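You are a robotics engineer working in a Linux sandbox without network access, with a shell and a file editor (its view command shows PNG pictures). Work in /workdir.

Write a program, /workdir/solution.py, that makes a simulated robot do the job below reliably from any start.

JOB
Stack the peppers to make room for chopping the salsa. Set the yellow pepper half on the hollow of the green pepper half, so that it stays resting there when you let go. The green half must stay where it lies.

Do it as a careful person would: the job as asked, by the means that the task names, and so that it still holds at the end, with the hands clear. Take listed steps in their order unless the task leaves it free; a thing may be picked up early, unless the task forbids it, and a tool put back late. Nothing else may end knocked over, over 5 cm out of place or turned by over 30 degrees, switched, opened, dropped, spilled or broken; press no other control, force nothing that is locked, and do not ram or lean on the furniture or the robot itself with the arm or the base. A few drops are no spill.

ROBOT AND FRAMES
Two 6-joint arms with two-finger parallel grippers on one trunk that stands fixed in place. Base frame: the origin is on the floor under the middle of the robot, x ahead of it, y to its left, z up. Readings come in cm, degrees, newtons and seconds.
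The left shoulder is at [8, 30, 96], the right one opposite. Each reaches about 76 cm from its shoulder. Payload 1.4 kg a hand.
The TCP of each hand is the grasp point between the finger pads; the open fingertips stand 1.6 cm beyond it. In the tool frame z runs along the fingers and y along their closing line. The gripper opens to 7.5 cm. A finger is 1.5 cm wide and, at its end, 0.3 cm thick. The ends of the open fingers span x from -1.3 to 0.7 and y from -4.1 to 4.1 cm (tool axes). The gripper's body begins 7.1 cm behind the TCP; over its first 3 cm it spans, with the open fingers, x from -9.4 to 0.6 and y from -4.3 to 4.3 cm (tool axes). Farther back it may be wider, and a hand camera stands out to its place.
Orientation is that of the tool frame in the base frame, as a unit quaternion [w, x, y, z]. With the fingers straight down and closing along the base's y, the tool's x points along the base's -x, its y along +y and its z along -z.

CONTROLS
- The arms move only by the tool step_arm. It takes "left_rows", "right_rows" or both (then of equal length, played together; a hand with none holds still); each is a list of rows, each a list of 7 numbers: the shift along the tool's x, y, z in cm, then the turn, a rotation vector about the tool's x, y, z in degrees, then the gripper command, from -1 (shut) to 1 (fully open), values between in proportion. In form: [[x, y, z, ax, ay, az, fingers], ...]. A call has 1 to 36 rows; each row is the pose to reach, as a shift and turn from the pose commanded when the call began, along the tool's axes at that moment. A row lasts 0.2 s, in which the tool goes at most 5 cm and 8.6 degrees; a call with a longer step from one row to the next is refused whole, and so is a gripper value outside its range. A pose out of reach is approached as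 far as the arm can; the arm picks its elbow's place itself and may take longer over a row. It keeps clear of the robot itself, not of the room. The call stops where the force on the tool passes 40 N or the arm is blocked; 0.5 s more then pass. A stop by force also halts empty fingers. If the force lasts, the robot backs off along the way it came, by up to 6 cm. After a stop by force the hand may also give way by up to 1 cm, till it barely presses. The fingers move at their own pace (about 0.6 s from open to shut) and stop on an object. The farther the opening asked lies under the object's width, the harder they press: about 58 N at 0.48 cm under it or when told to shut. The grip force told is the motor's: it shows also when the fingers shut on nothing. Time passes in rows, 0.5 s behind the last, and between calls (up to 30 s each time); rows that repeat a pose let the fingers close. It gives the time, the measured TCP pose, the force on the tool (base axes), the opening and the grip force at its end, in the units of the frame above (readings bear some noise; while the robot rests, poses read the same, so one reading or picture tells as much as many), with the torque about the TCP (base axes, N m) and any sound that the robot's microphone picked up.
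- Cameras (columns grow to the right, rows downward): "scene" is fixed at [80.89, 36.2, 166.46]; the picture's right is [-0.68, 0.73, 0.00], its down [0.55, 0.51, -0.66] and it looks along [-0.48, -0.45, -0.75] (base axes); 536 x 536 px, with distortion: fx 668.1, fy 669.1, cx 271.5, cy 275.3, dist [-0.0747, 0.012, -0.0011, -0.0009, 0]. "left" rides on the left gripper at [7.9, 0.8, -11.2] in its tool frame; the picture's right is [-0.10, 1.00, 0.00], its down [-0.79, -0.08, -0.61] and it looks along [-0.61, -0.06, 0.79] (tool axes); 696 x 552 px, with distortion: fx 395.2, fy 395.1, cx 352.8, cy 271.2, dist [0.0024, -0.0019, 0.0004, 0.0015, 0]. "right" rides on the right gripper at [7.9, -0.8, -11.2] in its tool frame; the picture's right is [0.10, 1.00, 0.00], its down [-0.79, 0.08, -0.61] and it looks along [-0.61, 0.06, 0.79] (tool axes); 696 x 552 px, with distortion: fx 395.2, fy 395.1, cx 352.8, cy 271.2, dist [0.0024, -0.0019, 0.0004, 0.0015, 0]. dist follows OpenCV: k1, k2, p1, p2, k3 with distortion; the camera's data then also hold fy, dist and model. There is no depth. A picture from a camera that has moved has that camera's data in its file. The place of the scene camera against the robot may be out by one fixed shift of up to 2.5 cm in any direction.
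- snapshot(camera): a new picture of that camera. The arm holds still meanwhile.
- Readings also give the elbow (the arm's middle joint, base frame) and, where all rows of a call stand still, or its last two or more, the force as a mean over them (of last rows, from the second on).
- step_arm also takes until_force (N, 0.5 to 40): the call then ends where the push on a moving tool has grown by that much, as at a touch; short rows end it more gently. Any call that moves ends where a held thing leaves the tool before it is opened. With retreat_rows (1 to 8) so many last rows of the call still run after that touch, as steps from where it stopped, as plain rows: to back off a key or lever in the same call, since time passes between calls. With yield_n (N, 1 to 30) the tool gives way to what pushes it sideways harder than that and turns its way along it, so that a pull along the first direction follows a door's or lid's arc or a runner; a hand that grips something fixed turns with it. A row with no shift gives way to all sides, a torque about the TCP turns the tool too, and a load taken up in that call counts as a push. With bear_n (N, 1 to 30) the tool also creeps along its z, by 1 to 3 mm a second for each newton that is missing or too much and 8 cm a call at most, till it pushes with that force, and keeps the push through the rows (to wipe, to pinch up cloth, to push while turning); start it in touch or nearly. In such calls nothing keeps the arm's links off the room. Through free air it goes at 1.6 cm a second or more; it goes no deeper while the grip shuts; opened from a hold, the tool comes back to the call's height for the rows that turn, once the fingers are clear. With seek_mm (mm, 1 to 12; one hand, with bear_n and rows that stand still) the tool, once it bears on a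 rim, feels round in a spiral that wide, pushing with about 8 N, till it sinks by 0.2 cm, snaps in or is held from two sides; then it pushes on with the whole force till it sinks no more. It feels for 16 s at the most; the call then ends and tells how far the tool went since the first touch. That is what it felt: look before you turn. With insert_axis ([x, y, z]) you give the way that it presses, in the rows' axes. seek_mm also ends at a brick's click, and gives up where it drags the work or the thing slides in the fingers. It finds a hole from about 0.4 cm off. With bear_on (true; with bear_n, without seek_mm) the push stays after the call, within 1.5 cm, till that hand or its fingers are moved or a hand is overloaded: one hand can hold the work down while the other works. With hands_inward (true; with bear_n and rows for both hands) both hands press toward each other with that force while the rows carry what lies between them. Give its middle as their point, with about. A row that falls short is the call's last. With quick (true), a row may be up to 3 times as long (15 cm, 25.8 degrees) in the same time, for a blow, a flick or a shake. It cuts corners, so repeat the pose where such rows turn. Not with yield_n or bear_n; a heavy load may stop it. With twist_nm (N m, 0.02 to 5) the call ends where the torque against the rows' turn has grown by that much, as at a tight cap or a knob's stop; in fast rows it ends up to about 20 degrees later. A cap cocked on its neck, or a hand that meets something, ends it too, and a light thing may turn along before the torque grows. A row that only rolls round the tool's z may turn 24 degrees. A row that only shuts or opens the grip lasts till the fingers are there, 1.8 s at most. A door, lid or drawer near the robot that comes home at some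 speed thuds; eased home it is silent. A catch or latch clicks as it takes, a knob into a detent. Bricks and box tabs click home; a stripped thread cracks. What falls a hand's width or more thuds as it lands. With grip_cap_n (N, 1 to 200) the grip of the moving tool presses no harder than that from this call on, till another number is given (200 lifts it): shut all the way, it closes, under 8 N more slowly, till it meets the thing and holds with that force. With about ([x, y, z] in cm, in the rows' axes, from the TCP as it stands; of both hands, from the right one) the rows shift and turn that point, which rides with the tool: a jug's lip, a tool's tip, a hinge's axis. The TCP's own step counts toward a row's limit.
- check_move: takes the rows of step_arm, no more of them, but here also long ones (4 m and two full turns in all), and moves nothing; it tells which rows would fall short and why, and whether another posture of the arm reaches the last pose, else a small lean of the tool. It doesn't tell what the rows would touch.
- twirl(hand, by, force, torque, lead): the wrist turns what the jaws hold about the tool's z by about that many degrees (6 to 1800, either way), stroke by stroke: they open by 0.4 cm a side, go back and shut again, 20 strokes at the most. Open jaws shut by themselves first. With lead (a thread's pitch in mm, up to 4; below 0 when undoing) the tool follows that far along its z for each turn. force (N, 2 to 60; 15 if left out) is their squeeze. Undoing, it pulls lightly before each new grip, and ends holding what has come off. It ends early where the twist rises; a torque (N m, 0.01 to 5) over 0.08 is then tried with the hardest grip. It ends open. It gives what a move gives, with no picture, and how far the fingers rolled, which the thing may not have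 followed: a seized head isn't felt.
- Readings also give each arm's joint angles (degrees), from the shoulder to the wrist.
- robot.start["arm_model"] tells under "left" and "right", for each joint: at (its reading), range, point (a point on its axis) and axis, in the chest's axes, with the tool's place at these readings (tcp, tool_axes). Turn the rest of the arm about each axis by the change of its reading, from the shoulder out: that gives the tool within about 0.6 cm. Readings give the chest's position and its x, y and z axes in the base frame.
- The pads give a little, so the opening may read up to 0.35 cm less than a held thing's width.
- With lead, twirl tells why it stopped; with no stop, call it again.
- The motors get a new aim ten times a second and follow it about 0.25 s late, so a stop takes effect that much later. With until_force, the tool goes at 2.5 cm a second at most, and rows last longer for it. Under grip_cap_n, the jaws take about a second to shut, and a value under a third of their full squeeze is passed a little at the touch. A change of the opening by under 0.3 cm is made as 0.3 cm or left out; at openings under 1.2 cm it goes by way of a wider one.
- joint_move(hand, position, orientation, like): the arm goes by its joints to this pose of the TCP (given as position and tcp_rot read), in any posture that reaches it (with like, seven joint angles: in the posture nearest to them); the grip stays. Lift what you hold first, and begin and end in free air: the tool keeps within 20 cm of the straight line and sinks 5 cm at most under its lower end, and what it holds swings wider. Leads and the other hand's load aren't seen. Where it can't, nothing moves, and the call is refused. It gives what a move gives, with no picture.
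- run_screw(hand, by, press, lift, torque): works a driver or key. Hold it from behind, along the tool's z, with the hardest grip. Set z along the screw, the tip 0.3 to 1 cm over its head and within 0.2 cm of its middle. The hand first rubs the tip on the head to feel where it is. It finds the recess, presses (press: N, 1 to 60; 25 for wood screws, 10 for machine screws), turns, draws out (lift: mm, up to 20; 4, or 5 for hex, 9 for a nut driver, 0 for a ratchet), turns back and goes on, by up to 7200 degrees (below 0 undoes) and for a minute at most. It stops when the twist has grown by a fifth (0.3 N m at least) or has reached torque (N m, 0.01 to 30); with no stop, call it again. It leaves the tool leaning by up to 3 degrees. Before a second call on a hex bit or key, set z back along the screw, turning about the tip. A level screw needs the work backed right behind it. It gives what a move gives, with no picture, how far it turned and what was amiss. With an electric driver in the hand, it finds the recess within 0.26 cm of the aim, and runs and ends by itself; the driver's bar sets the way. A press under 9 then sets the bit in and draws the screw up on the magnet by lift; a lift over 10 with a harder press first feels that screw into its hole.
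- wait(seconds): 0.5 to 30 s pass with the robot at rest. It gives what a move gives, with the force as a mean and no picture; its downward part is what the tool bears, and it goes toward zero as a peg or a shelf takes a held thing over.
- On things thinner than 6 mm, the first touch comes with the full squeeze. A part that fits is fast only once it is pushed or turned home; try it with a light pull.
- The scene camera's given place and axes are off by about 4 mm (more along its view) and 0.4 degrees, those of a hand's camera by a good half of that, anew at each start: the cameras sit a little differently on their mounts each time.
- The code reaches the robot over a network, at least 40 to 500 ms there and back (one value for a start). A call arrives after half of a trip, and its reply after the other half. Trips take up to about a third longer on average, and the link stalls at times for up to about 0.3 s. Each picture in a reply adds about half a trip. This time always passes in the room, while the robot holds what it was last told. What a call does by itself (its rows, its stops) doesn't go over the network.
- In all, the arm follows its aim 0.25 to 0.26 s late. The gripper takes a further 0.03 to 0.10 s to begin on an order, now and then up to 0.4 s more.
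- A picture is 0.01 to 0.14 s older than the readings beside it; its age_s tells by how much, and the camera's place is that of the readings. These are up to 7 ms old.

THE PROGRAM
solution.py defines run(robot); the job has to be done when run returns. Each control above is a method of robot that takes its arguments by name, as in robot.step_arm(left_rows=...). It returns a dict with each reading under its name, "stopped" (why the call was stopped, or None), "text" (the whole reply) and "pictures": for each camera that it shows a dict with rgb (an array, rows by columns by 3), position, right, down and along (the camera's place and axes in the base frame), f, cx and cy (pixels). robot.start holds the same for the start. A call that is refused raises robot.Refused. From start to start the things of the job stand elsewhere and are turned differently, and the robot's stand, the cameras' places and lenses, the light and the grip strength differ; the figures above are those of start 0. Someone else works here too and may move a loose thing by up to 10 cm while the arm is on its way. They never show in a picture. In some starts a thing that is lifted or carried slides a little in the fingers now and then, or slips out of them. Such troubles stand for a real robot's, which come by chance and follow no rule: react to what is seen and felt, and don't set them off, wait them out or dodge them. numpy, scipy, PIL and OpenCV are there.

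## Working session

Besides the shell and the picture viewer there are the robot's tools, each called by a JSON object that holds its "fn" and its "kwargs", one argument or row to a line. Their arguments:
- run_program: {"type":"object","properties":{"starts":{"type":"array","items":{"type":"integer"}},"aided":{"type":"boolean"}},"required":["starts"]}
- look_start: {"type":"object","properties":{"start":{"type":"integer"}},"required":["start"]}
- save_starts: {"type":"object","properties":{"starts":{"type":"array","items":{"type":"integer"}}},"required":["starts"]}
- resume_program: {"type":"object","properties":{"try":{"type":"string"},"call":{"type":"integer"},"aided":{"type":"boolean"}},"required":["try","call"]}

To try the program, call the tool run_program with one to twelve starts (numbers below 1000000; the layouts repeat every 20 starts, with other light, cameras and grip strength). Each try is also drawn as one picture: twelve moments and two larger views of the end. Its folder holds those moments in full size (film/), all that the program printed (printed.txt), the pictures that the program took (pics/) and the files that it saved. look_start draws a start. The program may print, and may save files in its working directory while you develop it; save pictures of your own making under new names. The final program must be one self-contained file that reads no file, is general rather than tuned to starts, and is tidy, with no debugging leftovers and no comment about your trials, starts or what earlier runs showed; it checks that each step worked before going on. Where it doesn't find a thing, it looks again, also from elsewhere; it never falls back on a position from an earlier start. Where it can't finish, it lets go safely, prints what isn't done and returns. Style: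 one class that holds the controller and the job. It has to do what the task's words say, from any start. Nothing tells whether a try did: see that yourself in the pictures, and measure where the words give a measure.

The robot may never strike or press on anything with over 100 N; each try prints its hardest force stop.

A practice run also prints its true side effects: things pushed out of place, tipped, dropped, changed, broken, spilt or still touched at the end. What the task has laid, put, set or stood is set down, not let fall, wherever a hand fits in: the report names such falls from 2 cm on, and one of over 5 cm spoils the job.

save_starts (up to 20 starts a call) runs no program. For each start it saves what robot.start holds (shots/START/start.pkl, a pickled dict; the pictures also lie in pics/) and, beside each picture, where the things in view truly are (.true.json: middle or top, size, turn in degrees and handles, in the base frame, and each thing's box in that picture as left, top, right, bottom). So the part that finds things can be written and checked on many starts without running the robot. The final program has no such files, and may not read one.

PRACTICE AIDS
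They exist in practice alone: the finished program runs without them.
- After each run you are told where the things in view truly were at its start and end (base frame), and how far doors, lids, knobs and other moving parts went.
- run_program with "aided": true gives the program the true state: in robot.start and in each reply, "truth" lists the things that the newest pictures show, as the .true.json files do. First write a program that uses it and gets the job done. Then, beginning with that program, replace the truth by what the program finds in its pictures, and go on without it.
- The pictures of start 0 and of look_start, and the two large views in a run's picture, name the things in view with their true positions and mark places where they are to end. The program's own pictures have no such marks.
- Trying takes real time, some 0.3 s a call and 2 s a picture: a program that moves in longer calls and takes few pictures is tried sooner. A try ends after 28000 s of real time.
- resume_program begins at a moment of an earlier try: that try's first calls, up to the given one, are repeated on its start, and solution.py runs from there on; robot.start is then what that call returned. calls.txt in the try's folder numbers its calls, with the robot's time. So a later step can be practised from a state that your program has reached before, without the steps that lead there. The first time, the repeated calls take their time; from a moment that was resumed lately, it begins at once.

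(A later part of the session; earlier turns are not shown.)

{"fn": "run_program", "kwargs": {
  "starts": [574,588,647,581,507,547,620,543,512,598,171,7009]
}}

```text
start 574: the program ran to its end; ended at 317 s after 150 calls; force stops 0; side effects: none; picture: runs/038_start574/film.png
truly, at the start (base frame, cm): yellow pepper half middle [51.2, 9.0, 91.5], turned -146.0 degrees; green pepper half middle [45.3, -18.6, 91.8], turned -85.0 degrees; teaspoon middle [46.0, 65.0, 90.7], turned -82.0 degrees; pastry brush middle [54.0, 67.0, 90.6], turned -75.0 degrees; kitchen scale middle [54.0, -77.0, 90.9], turned -86.0 degrees
truly, at the end (base frame, cm): yellow pepper half middle [45.6, -18.6, 94.7], turned 151.0 degrees; green pepper half middle [45.3, -18.6, 91.8], turned -85.0 degrees; teaspoon middle [46.0, 65.0, 90.7], turned -82.0 degrees; pastry brush middle [54.0, 67.0, 90.6], turned -75.0 degrees; kitchen scale tare button middle [45.8, -83.1, 91.9], slid to -0.0 (shut 0.0, open 0.2); kitchen scale middle [54.0, -77.0, 90.9], turned -86.0 degrees
truly, parts that move: kitchen scale tare button slides from 0 (shut) to 2 (open) mm: -0 at the start, -0 to -0 on the way, -0 at the end
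A step failed: the green half is out of this hand's reach.
A step failed: the green half is out of this hand's reach.
A step failed: the green half is out of this hand's reach.
The yellow half rests on the hollow of the green half.

start 588: the program ran to its end; ended at 55 s after 31 calls; force stops 0; side effects: none; picture: runs/038_start588/film.png
truly, at the start (base frame, cm): yellow pepper half middle [42.6, 5.7, 91.5], turned -174.0 degrees; green pepper half middle [44.0, -7.8, 91.8], turned 171.0 degrees; kitchen scale middle [54.0, -72.0, 90.9], turned -86.0 degrees
truly, at the end (base frame, cm): yellow pepper half middle [43.9, -7.9, 94.6], turned -144.0 degrees; green pepper half middle [44.0, -7.8, 91.8], turned 171.0 degrees; teaspoon middle [46.0, 70.0, 90.7], turned -82.0 degrees; kitchen scale tare button middle [45.8, -78.1, 91.9], slid to -0.0 (shut 0.0, open 0.2); pastry brush middle [54.0, 72.0, 90.6], turned -75.0 degrees; kitchen scale middle [54.0, -72.0, 90.9], turned -86.0 degrees
truly, parts that move: kitchen scale tare button slides from 0 (shut) to 2 (open) mm: -0 at the start, -0 to -0 on the way, -0 at the end
The yellow half rests on the hollow of the green half.

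start 647: the program ran to its end; ended at 61 s after 31 calls; force stops 0; side effects: none; picture: runs/038_start647/film.png
truly, at the start (base frame, cm): yellow pepper half middle [50.8, 6.8, 91.5], turned 162.0 degrees; green pepper half middle [48.7, -7.5, 91.8], turned 12.0 degrees; teaspoon middle [46.0, 65.0, 90.7], turned -82.0 degrees; pastry brush middle [54.0, 67.0, 90.6], turned -75.0 degrees; kitchen scale middle [54.0, -77.0, 90.9], turned -86.0 degrees
truly, at the end (base frame, cm): yellow pepper half middle [48.7, -7.5, 94.6], turned -166.0 degrees; green pepper half middle [48.7, -7.5, 91.8], turned 11.0 degrees; teaspoon middle [46.0, 65.0, 90.7], turned -82.0 degrees; pastry brush middle [54.0, 67.0, 90.6], turned -75.0 degrees; kitchen scale tare button middle [45.8, -83.1, 91.9], slid to -0.0 (shut 0.0, open 0.2); kitchen scale middle [54.0, -77.0, 90.9], turned -86.0 degrees
truly, parts that move: kitchen scale tare button slides from 0 (shut) to 2 (open) mm: -0 at the start, -0 to -0 on the way, -0 at the end
The yellow half rests on the hollow of the green half.

start 581: the program ran to its end; ended at 63 s after 31 calls; force stops 0; side effects: none; picture: runs/038_start581/film.png
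truly, at the start (base frame, cm): yellow pepper half middle [53.6, 23.0, 91.5], turned 10.0 degrees; green pepper half middle [45.3, -3.7, 91.8], turned -73.0 degrees; kitchen scale tare button middle [45.8, -73.1, 91.9], slid to -0.0 (shut 0.0, open 0.2); kitchen scale middle [54.0, -67.0, 90.9], turned -86.0 degrees
truly, at the end (base frame, cm): yellow pepper half middle [45.7, -3.9, 94.6], turned 20.0 degrees; green pepper half middle [45.4, -3.8, 91.8], turned -73.0 degrees; kitchen scale tare button middle [45.8, -73.1, 91.9], slid to -0.0 (shut 0.0, open 0.2); teaspoon middle [46.0, 75.0, 90.7], turned -82.0 degrees; kitchen scale middle [54.0, -67.0, 90.9], turned -86.0 degrees; pastry brush middle [54.0, 77.0, 90.6], turned -75.0 degrees; top pan unit pan drawer middle [54.6, -65.4, 77.0], slid to 0.0 (shut 0.0, open 47.5)
truly, parts that move: kitchen scale tare button slides from 0 (shut) to 2 (open) mm: -0 at the start, -0 to -0 on the way, -0 at the end; top pan unit pan drawer slides from 0 (shut) to 475 (open) mm: 0 at the start, 0 to 0 on the way, 0 at the end
The yellow half rests on the hollow of the green half.

start 507: the program ran to its end; ended at 108 s after 51 calls; force stops 0; side effects: none; picture: runs/038_start507/film.png
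truly, at the start (base frame, cm): yellow pepper half middle [50.8, 6.8, 91.5], turned 162.0 degrees; green pepper half middle [48.7, -7.5, 91.8], turned 12.0 degrees; kitchen scale middle [54.0, -77.0, 90.9], turned -86.0 degrees; pastry brush middle [54.0, 67.0, 90.6], turned -75.0 degrees
truly, at the end (base frame, cm): yellow pepper half middle [48.6, -7.4, 94.7], turned 160.0 degrees; green pepper half middle [48.7, -7.5, 91.8], turned 12.0 degrees; kitchen scale tare button middle [45.8, -83.1, 91.9], slid to -0.0 (shut 0.0, open 0.2); kitchen scale middle [54.0, -77.0, 90.9], turned -86.0 degrees
truly, parts that move: kitchen scale tare button slides from 0 (shut) to 2 (open) mm: -0 at the start, -0 to -0 on the way, -0 at the end
A step failed: the left arm stopped short: stopped in row 7 (left hand): the held thing left the tool; the commanded pose is now the measured one.
The yellow half rests on the hollow of the green half.

start 547: the program ran to its end; ended at 67 s after 31 calls; force stops 0; side effects: none; picture: runs/038_start547/film.png
truly, at the start (base frame, cm): yellow pepper half middle [50.8, 6.8, 91.5], turned 162.0 degrees; green pepper half middle [48.7, -7.5, 91.8], turned 12.0 degrees; teaspoon middle [46.0, 65.0, 90.7], turned -82.0 degrees; pastry brush middle [54.0, 67.0, 90.6], turned -75.0 degrees; kitchen scale middle [54.0, -77.0, 90.9], turned -86.0 degrees
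truly, at the end (base frame, cm): yellow pepper half middle [48.8, -7.3, 94.7], turned -167.0 degrees; green pepper half middle [48.7, -7.5, 91.8], turned 12.0 degrees; teaspoon middle [46.0, 65.0, 90.7], turned -82.0 degrees; pastry brush middle [54.0, 67.0, 90.6], turned -75.0 degrees; kitchen scale tare button middle [45.8, -83.1, 91.9], slid to -0.0 (shut 0.0, open 0.2); kitchen scale middle [54.0, -77.0, 90.9], turned -86.0 degrees
truly, parts that move: kitchen scale tare button slides from 0 (shut) to 2 (open) mm: -0 at the start, -0 to -0 on the way, -0 at the end
The yellow half rests on the hollow of the green half.

start 620: the program ran to its end; ended at 174 s after 89 calls; force stops 0; side effects: none; picture: runs/038_start620/film.png
truly, at the start (base frame, cm): yellow pepper half middle [50.3, 12.1, 91.5], turned -176.0 degrees; green pepper half middle [52.2, -13.9, 91.8], turned -53.0 degrees; kitchen scale middle [54.0, -72.0, 90.9], turned -86.0 degrees; teaspoon middle [46.0, 70.0, 90.7], turned -82.0 degrees
truly, at the end (base frame, cm): yellow pepper half middle [52.3, -13.6, 94.6], turned -67.0 degrees; green pepper half middle [52.3, -13.9, 91.8], turned -53.0 degrees; teaspoon middle [46.0, 70.0, 90.7], turned -82.0 degrees; kitchen scale tare button middle [45.8, -78.1, 91.9], slid to -0.0 (shut 0.0, open 0.2); kitchen scale middle [54.0, -72.0, 90.9], turned -86.0 degrees; pastry brush middle [54.0, 72.0, 90.6], turned -75.0 degrees
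truly, parts that move: kitchen scale tare button slides from 0 (shut) to 2 (open) mm: -0 at the start, -0 to -0 on the way, -0 at the end
A step failed: the fingers do not line up with the yellow half.
The yellow half rests on the hollow of the green half.

start 543: the program ran to its end; ended at 119 s after 68 calls; force stops 0; side effects: none; picture: runs/038_start543/film.png
truly, at the start (base frame, cm): yellow pepper half middle [67.0, 7.4, 91.5], turned -58.0 degrees; green pepper half middle [54.4, -10.9, 91.8], turned -76.0 degrees; teaspoon middle [61.0, 55.0, 90.7], turned -82.0 degrees; pastry brush middle [69.0, 57.0, 90.6], turned -75.0 degrees; right middle cupboard door middle [49.9, -27.6, 50.5], turned to 0.0 degrees (shut 0.0, open 108.0); left middle cupboard door middle [49.9, 17.2, 50.5], turned to 0.0 degrees (shut 0.0, open 108.0); stock cube middle [82.9, -24.4, 92.3], turned -90.0 degrees; pepper bowl middle [83.7, -30.8, 93.7], turned -90.0 degrees
truly, at the end (base frame, cm): yellow pepper half middle [54.5, -11.2, 94.6], turned -66.0 degrees; green pepper half middle [54.3, -11.0, 91.8], turned -75.0 degrees
truly, parts that move: right middle cupboard door turns from 0 (shut) to 108 (open) degrees: 0 at the start, 0 to 0 on the way, 0 at the end; left middle cupboard door turns from 0 (shut) to 108 (open) degrees: 0 at the start, 0 to 0 on the way, 0 at the end
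The yellow half rests on the hollow of the green half.

start 512: the program ran to its end; ended at 119 s after 68 calls; force stops 0; side effects: none; picture: runs/038_start512/film.png
truly, at the start (base frame, cm): yellow pepper half middle [57.4, 0.7, 91.5], turned 103.0 degrees; green pepper half middle [46.4, -3.3, 91.8], turned 71.0 degrees; teaspoon middle [51.0, 65.0, 90.7], turned -82.0 degrees; left middle cupboard door middle [39.9, 27.2, 50.5], turned to 0.0 degrees (shut 0.0, open 108.0); right middle cupboard door middle [39.9, -17.6, 50.5], turned to 0.0 degrees (shut 0.0, open 108.0); pepper bowl middle [73.7, -20.8, 93.7], turned -90.0 degrees; stock cube middle [72.9, -14.4, 92.3], turned -90.0 degrees
truly, at the end (base frame, cm): yellow pepper half middle [46.3, -3.2, 94.6], turned 83.0 degrees; green pepper half middle [46.4, -3.2, 91.8], turned 71.0 degrees; teaspoon middle [51.0, 65.0, 90.7], turned -82.0 degrees; pastry brush middle [59.0, 67.0, 90.6], turned -75.0 degrees; kitchen scale tare button middle [50.8, -83.1, 91.9], slid to -0.0 (shut 0.0, open 0.2)
truly, parts that move: left middle cupboard door turns from 0 (shut) to 108 (open) degrees: 0 at the start, 0 to 0 on the way, 0 at the end; right middle cupboard door turns from 0 (shut) to 108 (open) degrees: 0 at the start, 0 to 0 on the way, 0 at the end; kitchen scale tare button slides from 0 (shut) to 2 (open) mm: -0 at the start, -0 to -0 on the way, -0 at the end
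The yellow half rests on the hollow of the green half.

start 598: the program ran to its end; ended at 104 s after 56 calls; force stops 0; side effects: none; picture: runs/038_start598/film.png
truly, at the start (base frame, cm): yellow pepper half middle [63.2, 7.2, 91.5], turned -56.0 degrees; green pepper half middle [50.2, -21.4, 91.8], turned -145.0 degrees; teaspoon middle [61.0, 55.0, 90.7], turned -82.0 degrees; pastry brush middle [69.0, 57.0, 90.6], turned -75.0 degrees; left middle cupboard door middle [49.9, 17.2, 50.5], turned to 0.0 degrees (shut 0.0, open 108.0); right middle cupboard door middle [49.9, -27.6, 50.5], turned to 0.0 degrees (shut 0.0, open 108.0)
truly, at the end (base frame, cm): yellow pepper half middle [49.8, -21.7, 94.7], turned -53.0 degrees; green pepper half middle [50.2, -21.4, 91.8], turned -145.0 degrees; teaspoon middle [61.0, 55.0, 90.7], turned -82.0 degrees
truly, parts that move: left middle cupboard door turns from 0 (shut) to 108 (open) degrees: 0 at the start, 0 to 0 on the way, 0 at the end; right middle cupboard door turns from 0 (shut) to 108 (open) degrees: 0 at the start, 0 to 0 on the way, 0 at the end
The yellow half rests on the hollow of the green half.

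start 171: the program ran to its end; ended at 61 s after 31 calls; force stops 0; side effects: none; picture: runs/038_start171/film.png
truly, at the start (base frame, cm): yellow pepper half middle [38.6, 9.4, 91.5], turned 156.0 degrees; green pepper half middle [40.7, -2.1, 91.8], turned 58.0 degrees; kitchen scale middle [54.0, -72.0, 90.9], turned -86.0 degrees; teaspoon middle [46.0, 70.0, 90.7], turned -82.0 degrees
truly, at the end (base frame, cm): yellow pepper half middle [40.3, -2.1, 94.6], turned 157.0 degrees; green pepper half middle [40.7, -2.1, 91.8], turned 58.0 degrees; teaspoon middle [46.0, 70.0, 90.7], turned -82.0 degrees; kitchen scale tare button middle [45.8, -78.1, 91.9], slid to -0.0 (shut 0.0, open 0.2); pastry brush middle [54.0, 72.0, 90.6], turned -75.0 degrees; kitchen scale middle [54.0, -72.0, 90.9], turned -86.0 degrees
truly, parts that move: kitchen scale tare button slides from 0 (shut) to 2 (open) mm: -0 at the start, -0 to -0 on the way, -0 at the end
The yellow half rests on the hollow of the green half.

start 7009: the program ran to its end; ended at 54 s after 29 calls; force stops 0; side effects: none; picture: runs/038_start7009/film.png
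truly, at the start (base frame, cm): yellow pepper half middle [52.5, 27.4, 91.5], turned -78.0 degrees; green pepper half middle [43.8, 1.3, 91.8], turned -97.0 degrees; kitchen scale tare button middle [45.8, -73.1, 91.9], slid to -0.0 (shut 0.0, open 0.2); kitchen scale middle [54.0, -67.0, 90.9], turned -86.0 degrees; top pan unit pan drawer middle [54.6, -65.4, 77.0], slid to 0.0 (shut 0.0, open 47.5)
truly, at the end (base frame, cm): yellow pepper half middle [44.0, 1.2, 94.7], turned -117.0 degrees; green pepper half middle [43.8, 1.3, 91.8], turned -97.0 degrees; teaspoon middle [46.0, 75.0, 90.7], turned -82.0 degrees; kitchen scale middle [54.0, -67.0, 90.9], turned -86.0 degrees; pastry brush middle [54.0, 77.0, 90.6], turned -75.0 degrees; top pan unit pan drawer middle [54.6, -65.4, 77.0], slid to 0.0 (shut 0.0, open 47.5)
truly, parts that move: kitchen scale tare button slides from 0 (shut) to 2 (open) mm: -0 at the start, -0 to -0 on the way, -0 at the end; top pan unit pan drawer slides from 0 (shut) to 475 (open) mm: 0 at the start, 0 to 0 on the way, 0 at the end
The yellow half rests on the hollow of the green half.
```

```bash
cd /workdir; grep -v "  mv\|  look" runs/038_start574/log.txt | cut -c1-220 | head -120
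```

```text
[3|9.6] search green True ['s'] mid [ 45.87 -16.26  91.8 ] yaw -81 tilt 0 iou [0.93]
[3|9.6] search yellow True ['s'] mid [51.98 11.61 91.5 ] yaw -152 tilt 0 iou [0.9]
[3|9.6] PLAN left stack ypr [-62.13 -45.     0.  ] slack 5.4 
[6|20.7] search yellow True ['l', 's'] mid [51.98 11.65 91.5 ] yaw -151 tilt 0 iou [0.96 0.9 ]
[6|20.7] track yellow True ['l'] mid [52.02 11.66 91.5 ] yaw -147 tilt 0 iou [0.96]
[6|20.7] PLAN left shift ypr [-57.36 -25.    -0.  ] slack 2.4 (array([40.02,  5.66, 90.  ]), -67)
[8|25.9] search yellow True ['l', 's'] mid [52.01 11.62 91.5 ] yaw -146 tilt 0 iou [0.97 0.9 ]
[8|25.9] track yellow True ['l'] mid [52.04 11.62 91.5 ] yaw -145 tilt 0 iou [0.97]
[8|25.9] PLAN left stack ypr [-55.23 -45.     0.  ] slack 6.4 
[10|31.0] search yellow True ['l', 's'] mid [51.97 11.68 91.5 ] yaw -151 tilt 0 iou [0.96 0.9 ]
[10|31.0] track yellow True ['l'] mid [51.97 11.7  91.5 ] yaw -151 tilt 0 iou [0.96]
[10|31.0] PLAN left stack ypr [-61.13 -45.     0.  ] slack 5.9 
[13|37.0] track yellow True ['l'] mid [51.96 11.72 91.5 ] yaw -150 tilt 0 iou [0.96]
[16|40.5] track yellow True ['l'] mid [51.95 11.73 91.5 ] yaw -149 tilt 0 iou [0.96]
[19|44.7] track yellow True ['l'] mid [51.95 11.68 91.5 ] yaw -149 tilt 0 iou [0.92]
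[21|48.4] track yellow True ['l'] mid [51.91 11.61 91.5 ] yaw -150 tilt 1 iou [0.92]
[24|53.6] track yellow True ['l'] mid [51.85 11.65 95.89] yaw -150 tilt 2 iou [0.97]
>>> A step failed: the green half is out of this hand's reach.
[26|56.3] track yellow True ['l'] mid [51.64 11.71 95.8 ] yaw -151 tilt 2 iou [0.96]
[35|75.7] track green True ['s'] mid [ 45.91 -16.2   91.8 ] yaw -82 tilt 0 iou [0.93]
[35|75.7] search yellow True ['s'] mid [51.63 11.63 91.5 ] yaw -158 tilt 0 iou [0.91]
[35|75.7] PLAN left stack ypr [-68.05 -45.     0.  ] slack 5.4 
[38|86.8] search yellow True ['l', 's'] mid [51.74 11.64 91.5 ] yaw -149 tilt 0 iou [0.97 0.91]
[38|86.8] track yellow True ['l'] mid [51.75 11.65 91.5 ] yaw -148 tilt 0 iou [0.97]
[38|86.8] PLAN left shift ypr [-58.29 -25.     0.  ] slack 2.4 (array([39.75,  5.65, 90.  ]), -68)
[40|91.6] search yellow True ['l', 's'] mid [51.8 11.6 91.5] yaw -147 tilt 0 iou [0.97 0.91]
[40|91.6] track yellow True ['l'] mid [51.81 11.59 91.5 ] yaw -146 tilt 0 iou [0.97]
[40|91.6] PLAN left stack ypr [-56.02 -45.     0.  ] slack 6.4 
[42|96.5] search yellow True ['l', 's'] mid [51.73 11.66 91.5 ] yaw -153 tilt 0 iou [0.96 0.9 ]
[42|96.5] track yellow True ['l'] mid [51.74 11.68 91.5 ] yaw -152 tilt 0 iou [0.96]
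[42|96.5] PLAN left stack ypr [-62.01 -45.     0.  ] slack 5.8 
[45|102.7] track yellow True ['l'] mid [51.73 11.7  91.5 ] yaw -151 tilt 0 iou [0.96]
[47|105.1] track yellow True ['l'] mid [51.76 11.69 91.5 ] yaw -150 tilt 0 iou [0.96]
[50|109.4] track yellow True ['l'] mid [51.76 11.69 91.5 ] yaw -150 tilt 0 iou [0.93]
[52|113.1] track yellow True ['l'] mid [51.6  11.68 91.52] yaw -151 tilt 0 iou [0.93]
[55|118.6] track yellow True ['l'] mid [51.62 11.62 95.67] yaw -152 tilt 14 iou [0.96]
>>> A step failed: the green half is out of this hand's reach.
[57|121.2] track yellow True ['l'] mid [51.5  11.67 95.95] yaw -153 tilt 14 iou [0.96]
[68|143.0] track green True ['s'] mid [ 45.88 -16.28  91.8 ] yaw -81 tilt 0 iou [0.92]
[68|143.0] search yellow True ['s'] mid [51.97 10.9  91.5 ] yaw -150 tilt 0 iou [0.9]
[68|143.0] PLAN left shift ypr [-59.53 -25.     0.  ] slack 2.2 (array([39.97,  4.9 , 90.  ]), 170)
[71|153.2] search yellow True ['l', 's'] mid [52.05 10.75 91.5 ] yaw -150 tilt 0 iou [0.96 0.9 ]
[71|153.2] track yellow True ['l'] mid [52.06 10.73 91.5 ] yaw -147 tilt 0 iou [0.96]
[71|153.2] PLAN left stack ypr [-56.89 -45.     0.  ] slack 6.2 
[73|157.6] search yellow True ['l', 's'] mid [51.97 10.81 91.5 ] yaw -151 tilt 0 iou [0.96 0.89]
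[73|157.6] track yellow True ['l'] mid [51.97 10.8  91.5 ] yaw -151 tilt 0 iou [0.96]
[73|157.6] PLAN left stack ypr [-61.01 -45.     0.  ] slack 5.8 
[76|163.3] track yellow True ['l'] mid [51.93 10.82 91.5 ] yaw -151 tilt 0 iou [0.96]
[80|167.9] track yellow True ['l'] mid [51.96 10.82 91.5 ] yaw -151 tilt 0 iou [0.96]
[83|172.6] track yellow True ['l'] mid [51.86 10.89 91.5 ] yaw -151 tilt 0 iou [0.93]
[85|176.2] track yellow True ['l'] mid [51.91 10.87 91.5 ] yaw -153 tilt 1 iou [0.93]
[88|181.7] track yellow True ['l'] mid [52.08 10.69 96.08] yaw -152 tilt 17 iou [0.96]
>>> A step failed: the green half is out of this hand's reach.
[90|184.5] track yellow True ['l'] mid [51.91 10.75 95.78] yaw -151 tilt 17 iou [0.96]
[99|203.9] track green True ['s'] mid [ 45.87 -16.29  91.8 ] yaw -80 tilt 0 iou [0.92]
[99|203.9] search yellow True ['s'] mid [51.94 10.15 91.5 ] yaw -160 tilt 0 iou [0.91]
[99|203.9] PLAN left shift ypr [-69.62 -30.    -0.  ] slack 2.5 (array([42.94,  1.15, 90.  ]), -80)
[102|214.5] search yellow True ['l', 's'] mid [52.04 10.11 91.5 ] yaw -152 tilt 0 iou [0.97 0.91]
[102|214.5] track yellow True ['l'] mid [52.06 10.11 91.5 ] yaw -149 tilt 0 iou [0.97]
[102|214.5] PLAN left shift ypr [-59.47 -25.     0.  ] slack 2.2 (array([40.06,  4.11, 90.  ]), 171)
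[107|223.1] track yellow True ['l'] mid [52.08 10.15 91.5 ] yaw -150 tilt 0 iou [0.97]
[109|226.0] track yellow True ['l'] mid [52.03 10.18 91.5 ] yaw -150 tilt 0 iou [0.98]
[111|230.0] track yellow True ['l'] mid [51.89 10.13 91.43] yaw -150 tilt 1 iou [0.98]
[114|234.7] track yellow True ['l'] mid [52.01 10.13 96.23] yaw -149 tilt 1 iou [0.97]
[116|239.2] track yellow True ['l'] mid [40.47  4.06 95.17] yaw 170 tilt 1 iou [0.98]
[124|259.1] track green True ['l', 's'] mid [ 45.89 -16.24  91.8 ] yaw -79 tilt 0 iou [0.94 0.92]
[124|259.1] track yellow True ['l', 's'] mid [39.85  4.5  91.44] yaw 169 tilt 2 iou [0.97 0.94]
[124|259.1] PLAN right stack ypr [ 79.75 -25.     0.  ] slack 2.9 
[127|270.0] search yellow True ['r', 's'] mid [39.84  4.47 91.5 ] yaw 166 tilt 0 iou [0.97 0.93]
[127|270.0] track yellow True ['r'] mid [39.83  4.46 91.5 ] yaw 168 tilt 0 iou [0.98]
[127|270.0] PLAN right stack ypr [ 78.04 -20.     0.  ] slack 3.1 
[129|274.8] track yellow True ['r'] mid [39.83  4.45 91.5 ] yaw 168 tilt 0 iou [0.97]
[133|280.3] track yellow True ['r'] mid [39.82  4.44 91.5 ] yaw 169 tilt 0 iou [0.97]
[135|284.0] track yellow True ['r'] mid [39.82  4.41 91.63] yaw 170 tilt 1 iou [0.98]
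[137|287.3] track yellow True ['r'] mid [39.78  4.27 96.29] yaw 170 tilt 3 iou [0.99]
[140|293.5] track yellow True ['r'] mid [43.46 -8.51 96.78] yaw 152 tilt 8 iou [0.97]
[142|297.5] track yellow True ['r'] mid [ 46.07 -16.39  96.71] yaw 151 tilt 6 iou [0.97]
[142|297.5] track green True ['r'] mid [ 45.86 -16.08  91.8 ] yaw -85 tilt 0 iou [0.97]
[150|315.5] track green True ['r', 's'] mid [ 45.9  -16.21  91.8 ] yaw -80 tilt 0 iou [0.96 0.93]
[150|315.5] track yellow True ['r', 's'] mid [ 46.18 -16.16  94.5 ] yaw 152 tilt 5 iou [0.96 0.95]
>>> The yellow half rests on the hollow of the green half.
```

```bash
cd /workdir; cut -c1-220 runs/038_start507/log.txt | head -80
```

```text
[1|5.0]   mv l 20 tool [ 19.81  53.65 101.85] lag [-0.19 -0.34 -0.14] gap 7.51 0.1 F [-0.1, -3.6, -2.9] 
[2|9.2]   mv r 17 tool [ 19.89 -53.7  101.87] lag [-0.11  0.31 -0.12] gap 7.51 0.1 F [-1.6, 3.9, -2.8] 
[3|9.2] search green True ['s'] mid [49.77 -9.6  91.8 ] yaw 12 tilt 0 iou [0.95]
[3|9.2] search yellow True ['s'] mid [51.75  5.06 91.5 ] yaw 164 tilt 0 iou [0.95]
[3|9.2] PLAN left stack ypr [-107.15  -39.53   10.4 ] slack 1.8 
[5|22.2]   mv l 41 tool [52.    9.08 99.55] lag [0.12 0.38 0.16] gap 7.51 0.1 F [0.0, 0.5, 0.8] 
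[6|22.2]   look left 999 fix [ 1.07 -1.13 -0.24] [-0.08  1.95 -0.85] mount [  7.8    0.63 -10.89]
[6|22.2] search yellow True ['l', 's'] mid [51.8   5.09 91.5 ] yaw 157 tilt 0 iou [0.96 0.95]
[6|22.2] track yellow True ['l'] mid [51.81  5.1  91.5 ] yaw 161 tilt 0 iou [0.97]
[6|22.2] PLAN left stack ypr [-110.09  -39.53   10.4 ] slack 2.4 
[7|27.0]   mv l 7 tool [51.93  5.35 94.76] lag [ 0.15  0.25 -0.68] gap 7.51 0.1 F [0.2, 0.7, -1.0] 
[8|28.2]   mv l 2 tool [51.83  5.36 95.68] lag [ 0.07  0.14 -0.6 ] gap 7.51 0.1 F [0.9, -0.7, -0.8] 
[9|28.2]   look left 999 fix [ 1.07 -1.09 -0.37] [ 0.14  1.91 -0.9 ] mount [  7.8    0.63 -10.89]
[9|28.2] track yellow True ['l'] mid [51.8   5.16 91.5 ] yaw 161 tilt 0 iou [0.97]
[10|30.8]   mv l 4 tool [51.77  5.34 92.63] lag [-0.05 -0.06 -0.57] gap 7.51 0.1 F [1.9, 0.7, 0.6] 
[11|30.8]   look left 999 fix [ 1.09 -1.04 -0.42] [ 0.11  1.98 -0.98] mount [  7.8    0.63 -10.89]
[11|30.8] track yellow True ['l'] mid [51.8   5.22 91.5 ] yaw 160 tilt 0 iou [0.98]
[12|34.2]   mv l 4 tool [51.83  5.41 92.59] lag [-0.01 -0.04 -0.56] gap 6.33 9.9 F [5.3, -1.4, 1.1] 
[13|34.2]   look left 999 fix [ 1.07 -1.08 -0.43] [ 0.14  2.01 -0.84] mount [  7.8    0.63 -10.89]
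[13|34.2] track yellow True ['l'] mid [51.7   5.2  91.48] yaw 158 tilt 0 iou [0.97]
[14|38.1]   mv l 7 tool [51.8   5.47 97.88] lag [0. 0. 0.] gap 4.77 0.1 F [-5.2, 1.7, -2.8] 
>>> A step failed: the left arm stopped short: stopped in row 7 (left hand): the held thing left the tool; the commanded pose is now the measured one.
[15|40.3]   mv l 4 tool [51.83  5.5  97.89] lag [0.03 0.03 0.01] gap 7.47 0.0 F [3.4, -1.3, 1.9] 
[16|42.0]   mv l 4 tool [ 51.74   5.74 101.05] lag [-0.06 -0.06  0.29] gap 7.47 0.1 F [-1.2, 0.2, -1.4] 
[18|51.8]   mv l 41 tool [ 21.08  52.75 101.37] lag [ 0.01 -0.16 -0.19] gap 7.47 0.1 F [-0.4, -2.0, -2.5] 
[19|51.8] track green True ['s'] mid [49.75 -9.61 91.8 ] yaw 14 tilt 0 iou [0.95]
[19|51.8] search yellow True ['s'] mid [48.85  1.57 91.5 ] yaw 158 tilt 0 iou [0.96]
[19|51.8] PLAN right stack ypr [ 68.25 -30.     0.  ] slack 1.7 
[21|62.0]   mv r 32 tool [ 47.93  -1.27 100.27] lag [ 0.15 -0.16  0.47] gap 7.51 0.0 F [-11.3, -8.1, -5.9] 
[22|62.0]   look right 999 fix [ 1.26 -1.98  0.08] [-1.79 -1.7   2.8 ] mount [  7.89  -0.5  -11.01]
[22|62.0] search yellow True ['r', 's'] mid [48.86  1.61 91.5 ] yaw 157 tilt 0 iou [0.96 0.95]
[22|62.0] track yellow True ['r'] mid [48.84  1.65 91.5 ] yaw 160 tilt 0 iou [0.97]
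[22|62.0] PLAN right stack ypr [ 69.86 -30.     0.  ] slack 1.7 
[23|67.1]   mv r 9 tool [48.86  1.28 95.72] lag [ 0.3  -0.16  0.73] gap 7.51 0.0 F [1.7, 1.2, 2.7] 
[24|68.1]   mv r 1 tool [48.75  1.32 95.46] lag [ 0.35 -0.13  0.72] gap 7.51 0.1 F [3.3, 1.6, 1.3] 
[25|68.1]   look right 999 fix [ 1.24 -1.97 -0.08] [-1.76 -1.78  2.74] mount [  7.89  -0.5  -11.01]
[25|68.1] track yellow True ['r'] mid [48.85  1.62 91.5 ] yaw 160 tilt 0 iou [0.97]
[26|70.6]   mv r 4 tool [48.44  1.3  91.92] lag [ 0.07 -0.1   0.17] gap 7.47 0.0 F [6.7, 3.2, 4.1] 
[27|71.6]   mv r 1 tool [48.61  1.38 91.94] lag [-0.03  0.02 -0.35] gap 7.51 0.1 F [10.7, 5.6, 1.6] 
[28|72.6]   mv r 1 tool [48.63  1.3  92.1 ] lag [-0.12  0.06 -0.72] gap 7.51 0.0 F [-2.1, -1.2, -1.7] 
[29|73.6]   mv r 1 tool [48.8   1.33 92.5 ] lag [-0.04  0.12 -0.69] gap 7.51 0.1 F [2.8, 2.3, -0.2] 
[30|73.6]   look right 999 fix [ 1.15 -1.89 -0.17] [-1.92 -1.8   2.92] mount [  7.89  -0.5  -11.01]
[30|73.6] track yellow True ['r'] mid [48.88  1.58 91.5 ] yaw 160 tilt 0 iou [0.97]
[31|76.7]   mv r 4 tool [48.74  1.38 92.43] lag [-0.01  0.09 -0.67] gap 6.25 9.0 F [3.8, 3.0, 0.6] 
[32|76.7]   look right 999 fix [ 1.15 -1.89 -0.17] [-1.84 -1.73  3.1 ] mount [  7.89  -0.5  -11.01]
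[32|76.7] track yellow True ['r'] mid [48.83  1.59 91.51] yaw 159 tilt 1 iou [0.98]
[33|79.6]   mv r 6 tool [48.71  1.26 97.72] lag [-0.04 -0.03  0.14] gap 6.25 9.3 F [-7.6, -4.5, -4.3] 
[34|81.0]   mv r 2 tool [48.71  1.35 97.  ] lag [-0.07 -0.06  0.22] gap 6.25 9.3 F [1.6, 0.6, 1.0] 
[35|81.0]   look right 999 fix [ 1.17 -1.85 -0.07] [-1.92 -1.66  2.97] mount [  7.89  -0.5  -11.01]
[35|81.0] track yellow True ['r'] mid [48.92  1.54 96.29] yaw 160 tilt 3 iou [0.97]
[36|83.3]   mv r 3 tool [48.93 -1.45 95.99] lag [-0.03 -0.01 -0.82] gap 6.25 9.4 F [3.7, 2.3, 0.7] 
[37|84.8]   mv r 3 tool [48.94 -1.39 98.25] lag [-0.02  0.05 -0.19] gap 6.25 9.1 F [-5.0, -2.8, -3.1] 
[38|85.8]   mv r 1 tool [48.94 -1.39 98.02] lag [-0.01  0.11  0.21] gap 6.25 9.2 F [-10.0, -6.0, -5.1] 
[39|86.8]   mv r 1 tool [48.98 -1.45 97.99] lag [0.04 0.11 0.58] gap 6.25 9.0 F [1.2, 0.7, 0.9] 
[40|87.8]   mv r 1 tool [48.86 -1.48 97.25] lag [-0.03  0.08  0.21] gap 6.25 9.3 F [-4.0, -1.5, -1.3] 
[41|87.8]   look right 999 fix [ 1.09 -1.78 -0.01] [-1.65 -1.74  3.08] mount [  7.89  -0.5  -11.01]
[41|87.8] track yellow True ['r'] mid [48.95 -1.27 96.49] yaw 161 tilt 4 iou [0.97]
[42|91.3]   mv r 9 tool [49.59 -9.29 96.88] lag [-0.04  0.11 -0.74] gap 6.25 9.2 F [1.2, 0.5, -0.6] 
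[43|91.3]   look right 999 fix [ 1.05 -1.83  0.06] [-1.64 -1.68  3.09] mount [  7.89  -0.5  -11.01]
[43|91.3] track yellow True ['r'] mid [49.63 -9.17 95.91] yaw 160 tilt 2 iou [0.97]
[43|91.3] track green True ['r'] mid [49.73 -9.48 91.8 ] yaw 11 tilt 0 iou [0.98]
[44|93.5]   mv r 2 tool [49.64 -9.31 96.01] lag [-0.11  0.08 -0.57] gap 6.25 9.3 F [8.2, 3.7, 1.8] 
[45|95.5]   mv r 4 tool [49.71 -9.31 95.93] lag [-0.04  0.08 -0.65] gap 7.47 0.0 F [4.9, 1.7, 1.0] 
[46|97.1]   mv r 4 tool [49.59 -9.47 99.77] lag [-0.08  0.16  0.25] gap 7.47 0.1 F [-9.9, -2.5, -5.4] 
[47|98.9]   mv r 5 tool [ 48.88 -11.64 105.14] lag [-0.1   0.12  0.22] gap 7.47 0.0 F [-10.4, -2.7, -6.5] 
[48|98.9]   look right 999 fix [ 1.09 -1.81  0.23] [-1.56 -1.69  3.13] mount [  7.89  -0.5  -11.01]
[50|107.9]   mv r 32 tool [ 21.06 -55.38 102.09] lag [-0.03  0.44 -0.13] gap 7.47 0.0 F [1.3, 1.0, 0.5] 
[51|107.9] track green True ['r', 's'] mid [49.74 -9.52 91.8 ] yaw 11 tilt 0 iou [0.99 0.97]
[51|107.9] track yellow True ['r', 's'] mid [49.61 -9.4  94.53] yaw 159 tilt 8 iou [0.95 0.94]
>>> The yellow half rests on the hollow of the green half.
```

```bash
cd /workdir; cut -c1-200 runs/038_start620/log.txt | head -75; cat dev/tr.py; ls dev
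```

```text
[1|5.0]   mv l 20 tool [ 19.73  53.62 101.85] lag [-0.26 -0.37 -0.14] gap 7.5 0.0 F [0.2, -3.2, -0.5] 
[2|9.2]   mv r 17 tool [ 19.97 -53.65 101.96] lag [-0.02  0.36 -0.03] gap 7.5 0.0 F [-0.8, 1.4, -0.9] 
[3|9.2] search green True ['s'] mid [ 53.74 -14.17  91.8 ] yaw -53 tilt 0 iou [0.97]
[3|9.2] search yellow True ['s'] mid [51.94 11.86 91.5 ] yaw -177 tilt 0 iou [0.96]
[3|9.2] PLAN right draw ypr [-32.12   0.    40.  ] slack 2.5 (array([42.94, -0.14, 90.  ]), -177)
[5|19.9]   mv r 31 tool [48.58  5.89 99.89] lag [ 0.12 -0.37  0.31] gap 7.5 0.0 F [-6.7, -3.5, -2.7] 
[6|19.9]   look right 999 fix [ 2.02 -0.75 -0.8 ] [-1.61  3.43 -3.63] mount [  8.05  -0.85 -11.41]
[6|19.9] search yellow True ['r', 's'] mid [51.95 11.88 91.5 ] yaw -178 tilt 0 iou [0.95 0.96]
[6|19.9] track yellow True ['r'] mid [51.96 11.89 91.5 ] yaw -179 tilt 0 iou [0.94]
[6|19.9] PLAN right stack ypr [ 99.   -44.45 -11.24] slack 0.8 
[8|30.7]   mv r 34 tool [51.47  8.01 99.53] lag [-0.08  0.06  0.46] gap 7.5 0.0 F [-12.9, -7.1, -5.3] 
[9|30.7]   look right 999 fix [ 1.49 -0.95 -1.01] [-2.47  4.2  -2.87] mount [  8.05  -0.85 -11.41]
[9|30.7] search yellow True ['r', 's'] mid [51.96 11.84 91.5 ] yaw -176 tilt 0 iou [0.97 0.96]
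[9|30.7] track yellow True ['r'] mid [52.   11.83 91.5 ] yaw -175 tilt 0 iou [0.97]
[9|30.7] PLAN right stack ypr [ 96.78 -44.45 -11.24] slack 1.0 
[10|35.5]   mv r 8 tool [52.16 11.16 95.77] lag [ 0.1  -0.22  0.67] gap 7.5 0.2 F [-6.3, -6.5, -1.5] 
[11|36.5]   mv r 1 tool [52.06 11.5  94.53] lag [ 0.17 -0.16 -0.36] gap 7.5 0.1 F [11.9, 9.0, 3.8] 
[12|37.7]   mv r 2 tool [51.99 11.49 95.49] lag [ 0.17 -0.11 -0.43] gap 7.5 0.1 F [-2.7, -3.2, -2.1] 
[13|37.7]   look right 999 fix [ 1.74 -1.26 -1.2 ] [-2.5   4.17 -3.16] mount [  8.05  -0.85 -11.41]
[13|37.7] track yellow True ['r'] mid [52.68 12.26 91.5 ] yaw -175 tilt 0 iou [0.95]
[14|40.1]   mv r 2 tool [52.89 11.96 97.05] lag [ 0.37 -0.01  1.05] gap 7.5 0.2 F [-5.3, -4.1, -1.0] 
[15|41.5]   mv r 3 tool [52.5  11.8  95.01] lag [ 0.19 -0.07  0.5 ] gap 7.5 0.1 F [1.2, 1.1, 1.2] 
[16|42.4]   mv r 1 tool [52.47 11.58 94.86] lag [-0.03 -0.36 -0.21] gap 7.5 0.0 F [-3.3, -2.8, 0.7] 
[17|43.6]   mv r 2 tool [52.81 12.   95.6 ] lag [ 0.09 -0.22 -0.18] gap 7.5 0.0 F [-2.1, -1.8, 1.1] 
[18|43.6]   look right 999 fix [ 1.14 -1.6  -1.52] [-2.52  4.21 -3.11] mount [  8.05  -0.85 -11.41]
[18|43.6] track yellow True ['r'] mid [52.71 12.25 91.5 ] yaw -174 tilt 0 iou [0.95]
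[19|45.8]   mv r 1 tool [51.93 11.26 95.75] lag [ 0.03 -0.13  0.01] gap 7.5 0.2 F [-2.0, -1.7, 0.4] 
[20|46.9]   mv r 1 tool [51.78 11.26 94.21] lag [-0.18 -0.05 -1.35] gap 7.5 0.1 F [4.9, 5.5, 0.1] 
[21|48.3]   mv r 3 tool [51.19 10.64 96.42] lag [-0.26  0.11 -0.5 ] gap 7.5 0.1 F [11.1, 8.3, 2.9] 
[22|49.5]   mv r 2 tool [52.21 11.27 96.89] lag [-0.04  0.2   0.83] gap 7.5 0.1 F [-11.1, -7.5, -3.3] 
[23|49.5]   look right 999 fix [ 1.09 -1.3  -2.42] [-3.63  5.66 -2.71] mount [  8.05  -0.85 -11.41]
[23|49.5] track yellow True ['r'] mid [52.64 12.25 91.5 ] yaw -173 tilt 0 iou [0.96]
[24|51.4]   mv r 1 tool [51.9  11.02 93.9 ] lag [-0.07  0.04 -0.84] gap 7.5 0.1 F [7.6, 7.3, 2.5] 
[25|52.9]   mv r 3 tool [51.96 11.09 95.7 ] lag [-0.03 -0.05 -0.7 ] gap 7.5 0.2 F [-6.9, -3.9, -2.5] 
[26|54.0]   mv r 1 tool [52.08 11.24 97.01] lag [0.12 0.01 0.74] gap 7.5 0.0 F [-9.1, -7.2, -3.8] 
[27|55.3]   mv r 2 tool [51.73 11.1  95.05] lag [-0.08 -0.06  0.23] gap 7.5 0.0 F [-11.4, -8.6, -3.0] 
[28|55.3]   look right 999 fix [ 1.57 -1.09 -0.95] [-2.52  3.96 -2.88] mount [  8.05  -0.85 -11.41]
[28|55.3] track yellow True ['r'] mid [52.63 12.28 91.5 ] yaw -172 tilt 0 iou [0.96]
>>> A step failed: the fingers do not line up with the yellow half.
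[29|57.8]   mv r 4 tool [52.3  11.3  96.75] lag [ 0.01 -0.07  0.46] gap 7.5 0.1 F [-6.3, -4.9, -2.8] 
[30|59.6]   mv r 5 tool [51.53 10.43 98.4 ] lag [ 0.02  0.12 -0.72] gap 7.5 0.1 F [-4.3, -3.0, -2.5] 
[31|61.4]   mv r 5 tool [ 50.9    6.83 102.6 ] lag [ 0.23  0.23 -0.95] gap 7.5 0.1 F [11.1, 7.1, 3.1] 
[32|61.4]   look right 999 fix [ 1.35 -0.94 -1.16] [-2.55  4.33 -2.84] mount [  8.05  -0.85 -11.41]
[34|71.8]   mv r 40 tool [ 21.4  -54.85 100.77] lag [ 0.06  0.1  -0.06] gap 7.5 0.1 F [-1.1, 3.0, -3.3] 
[35|71.8] track green True ['s'] mid [ 53.73 -14.15  91.8 ] yaw -52 tilt 0 iou [0.97]
[35|71.8] search yellow True ['s'] mid [52.62 12.22 91.5 ] yaw -164 tilt 0 iou [0.97]
[35|71.8] PLAN left shift ypr [-73.79 -30.     0.  ] slack 2.1 (array([43.62,  6.22, 90.  ]), -64)
[37|82.4]   mv l 34 tool [ 51.85  15.25 100.08] lag [0.03 0.26 0.28] gap 7.5 0.0 F [-6.3, 0.4, -2.5] 
[38|82.4]   look left 999 fix [ 1.85  0.07 -0.11] [ 1.67 -0.11 -1.87] mount [  8.04   0.88 -11.34]
[38|82.4] search yellow True ['l', 's'] mid [52.6  12.22 91.5 ] yaw -169 tilt 0 iou [0.98 0.97]
[38|82.4] track yellow True ['l'] mid [52.59 12.22 91.5 ] yaw -169 tilt 0 iou [0.98]
[38|82.4] PLAN left shift ypr [-79.39 -30.     0.  ] slack 2.8 (array([46.59,  3.22, 90.  ]), -69)
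[39|86.9]   mv l 8 tool [52.55 12.64 94.56] lag [ 0.06  0.3  -0.62] gap 7.5 0.1 F [11.7, -3.0, 2.3] 
[40|88.1]   mv l 2 tool [52.52 12.52 95.3 ] lag [ 0.06  0.22 -0.79] gap 7.5 0.0 F [8.1, -1.7, 1.6] 
[41|88.1]   look left 999 fix [ 1.8   0.13 -0.27] [ 1.6  -0.22 -1.76] mount [  8.04   0.88 -11.34]
[41|88.1] track yellow True ['l'] mid [52.57 12.24 91.5 ] yaw -169 tilt 0 iou [0.97]
[42|90.7]   mv l 4 tool [52.43 12.54 92.66] lag [ 0.    0.14 -0.6 ] gap 7.5 0.0 F [2.1, -0.1, -0.1] 
[43|90.7]   look left 999 fix [ 1.81  0.14 -0.24] [ 1.59 -0.13 -1.85] mount [  8.04   0.88 -11.34]
[43|90.7] track yellow True ['l'] mid [52.57 12.3  91.5 ] yaw -169 tilt 0 iou [0.98]
[44|93.8]   mv l 4 tool [52.52 12.53 92.76] lag [ 0.08  0.12 -0.53] gap 6.31 9.7 F [6.0, -0.8, 0.9] 
[45|93.8]   look left 999 fix [ 1.79  0.11 -0.27] [ 1.63 -0.21 -1.84] mount [  8.04   0.88 -11.34]
[45|93.8] track yellow True ['l'] mid [52.52 12.27 91.49] yaw -171 tilt 1 iou [0.97]
[46|96.9]   mv l 7 tool [52.32 12.54 97.81] lag [-0.1   0.16  0.04] gap 6.31 9.1 F [-9.2, 2.2, -4.8] 
[47|97.8]   mv l 1 tool [52.37 12.53 97.26] lag [-0.23  0.19  0.05] gap 6.31 9.7 F [-7.9, 3.4, -2.9] 
[48|97.8]   look left 999 fix [ 1.81  0.09 -0.18] [ 1.61 -0.36 -1.74] mount [  8.04   0.88 -11.34]
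[48|97.8] track yellow True ['l'] mid [52.42 12.28 96.1 ] yaw -170 tilt 1 iou [0.96]
[50|105.3]   mv l 25 tool [46.28  3.36 97.26] lag [-0.09  0.22  0.01] gap 6.29 8.1 F [-3.4, 4.2, -2.7] 
[51|105.3]   look left 999 fix [ 1.59  0.2  -0.14] [ 2.63  0.37 -2.1 ] mount [  8.04   0.88 -11.34]
[51|105.3] track yellow True ['l'] mid [46.29  3.48 96.05] yaw -71 tilt 1 iou [0.95]
[52|108.3]   mv l 6 tool [46.4   3.12 93.43] lag [-0.05  0.13  0.49] gap 6.29 8.3 F [-0.9, -0.3, 1.5] 
[53|109.2]   mv l 1 tool [46.4   3.25 92.84] lag [-0.    0.17  0.38] gap 6.29 8.4 F [1.7, -1.6, 2.4] 
[54|111.0]   mv l 4 tool [46.38  3.22 92.83] lag [-0.02  0.14  0.37] gap 7.5 0.0 F [-0.1, 0.2, 1.0] 
[55|112.6]   mv l 4 tool [46.17  3.11 95.56] lag [-0.01  0.12  0.17] gap 7.5 0.1 F [-3.7, 4.6, -2.1] 
[56|114.4]   mv l 5 tool [ 44.14   2.29 100.98] lag [0.02 0.11 0.17] gap 7.5 0.0 F [-4.4, 4.9, -3.3] 
[57|114.4]   look left 999 fix [ 1.56  0.21 -0.09] [ 2.64  0.33 -2.07] mount [  8.04   0.88 -11.34]
import pickle,sys
for d in sys.argv[1:]:
    st,log=pickle.load(open(d+'/log.pkl','rb')); print(d); last=None
    for n,(name,k,rep) in enumerate(log,1):
        if name=='snapshot':
            t={t['name'].split()[0]:(t['centre'],t['yaw'],t['tilt']) for t in rep.get('truth',[]) if 'pepper half' in t['name']}
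            cur=(t.get('green'),t.get('yellow'))
            if cur!=last: print(' ',n,k['camera'][0],*cur)
            last=cur
base.py
bg.txt
build.py
by.txt
c_green.png
c_yellow.png
col.py
crop.py
dbg.py
e1.py
e2.py
e3.py
e4.py
err.py
f_green.png
f_yellow.png
inject.py
jumps.py
kin.py
m0.png
m1.png
main.py
main_v021.py
main_v024.py
main_v026.py
main_v028.py
main_v1.py
mk.sh
mki.sh
mkset.py
model_green.pkl
model_yellow.pkl
mont.py
moved.py
ncc.py
o.png
ortho.py
r.png
reg.py
rib.pkl
s.png
seg.py
set
sheet.py
sol_e3.py
t_app.py
t_app2.py
t_cal.py
t_cap.py
t_fing.py
t_fing2.py
t_free.py
t_g2.py
t_green.py
t_joint.py
t_mask.py
t_mount.py
t_ncc.py
t_plan.py
t_reach.py
t_reg.py
t_rib.py
t_rib2.py
t_room.py
t_scene.py
t_search.py
t_show.py
t_size.py
t_slack.py
t_starts.py
tr.py
v_green.png
v_yellow.png
views.py
views8.pkl
vis.py
x.py
```

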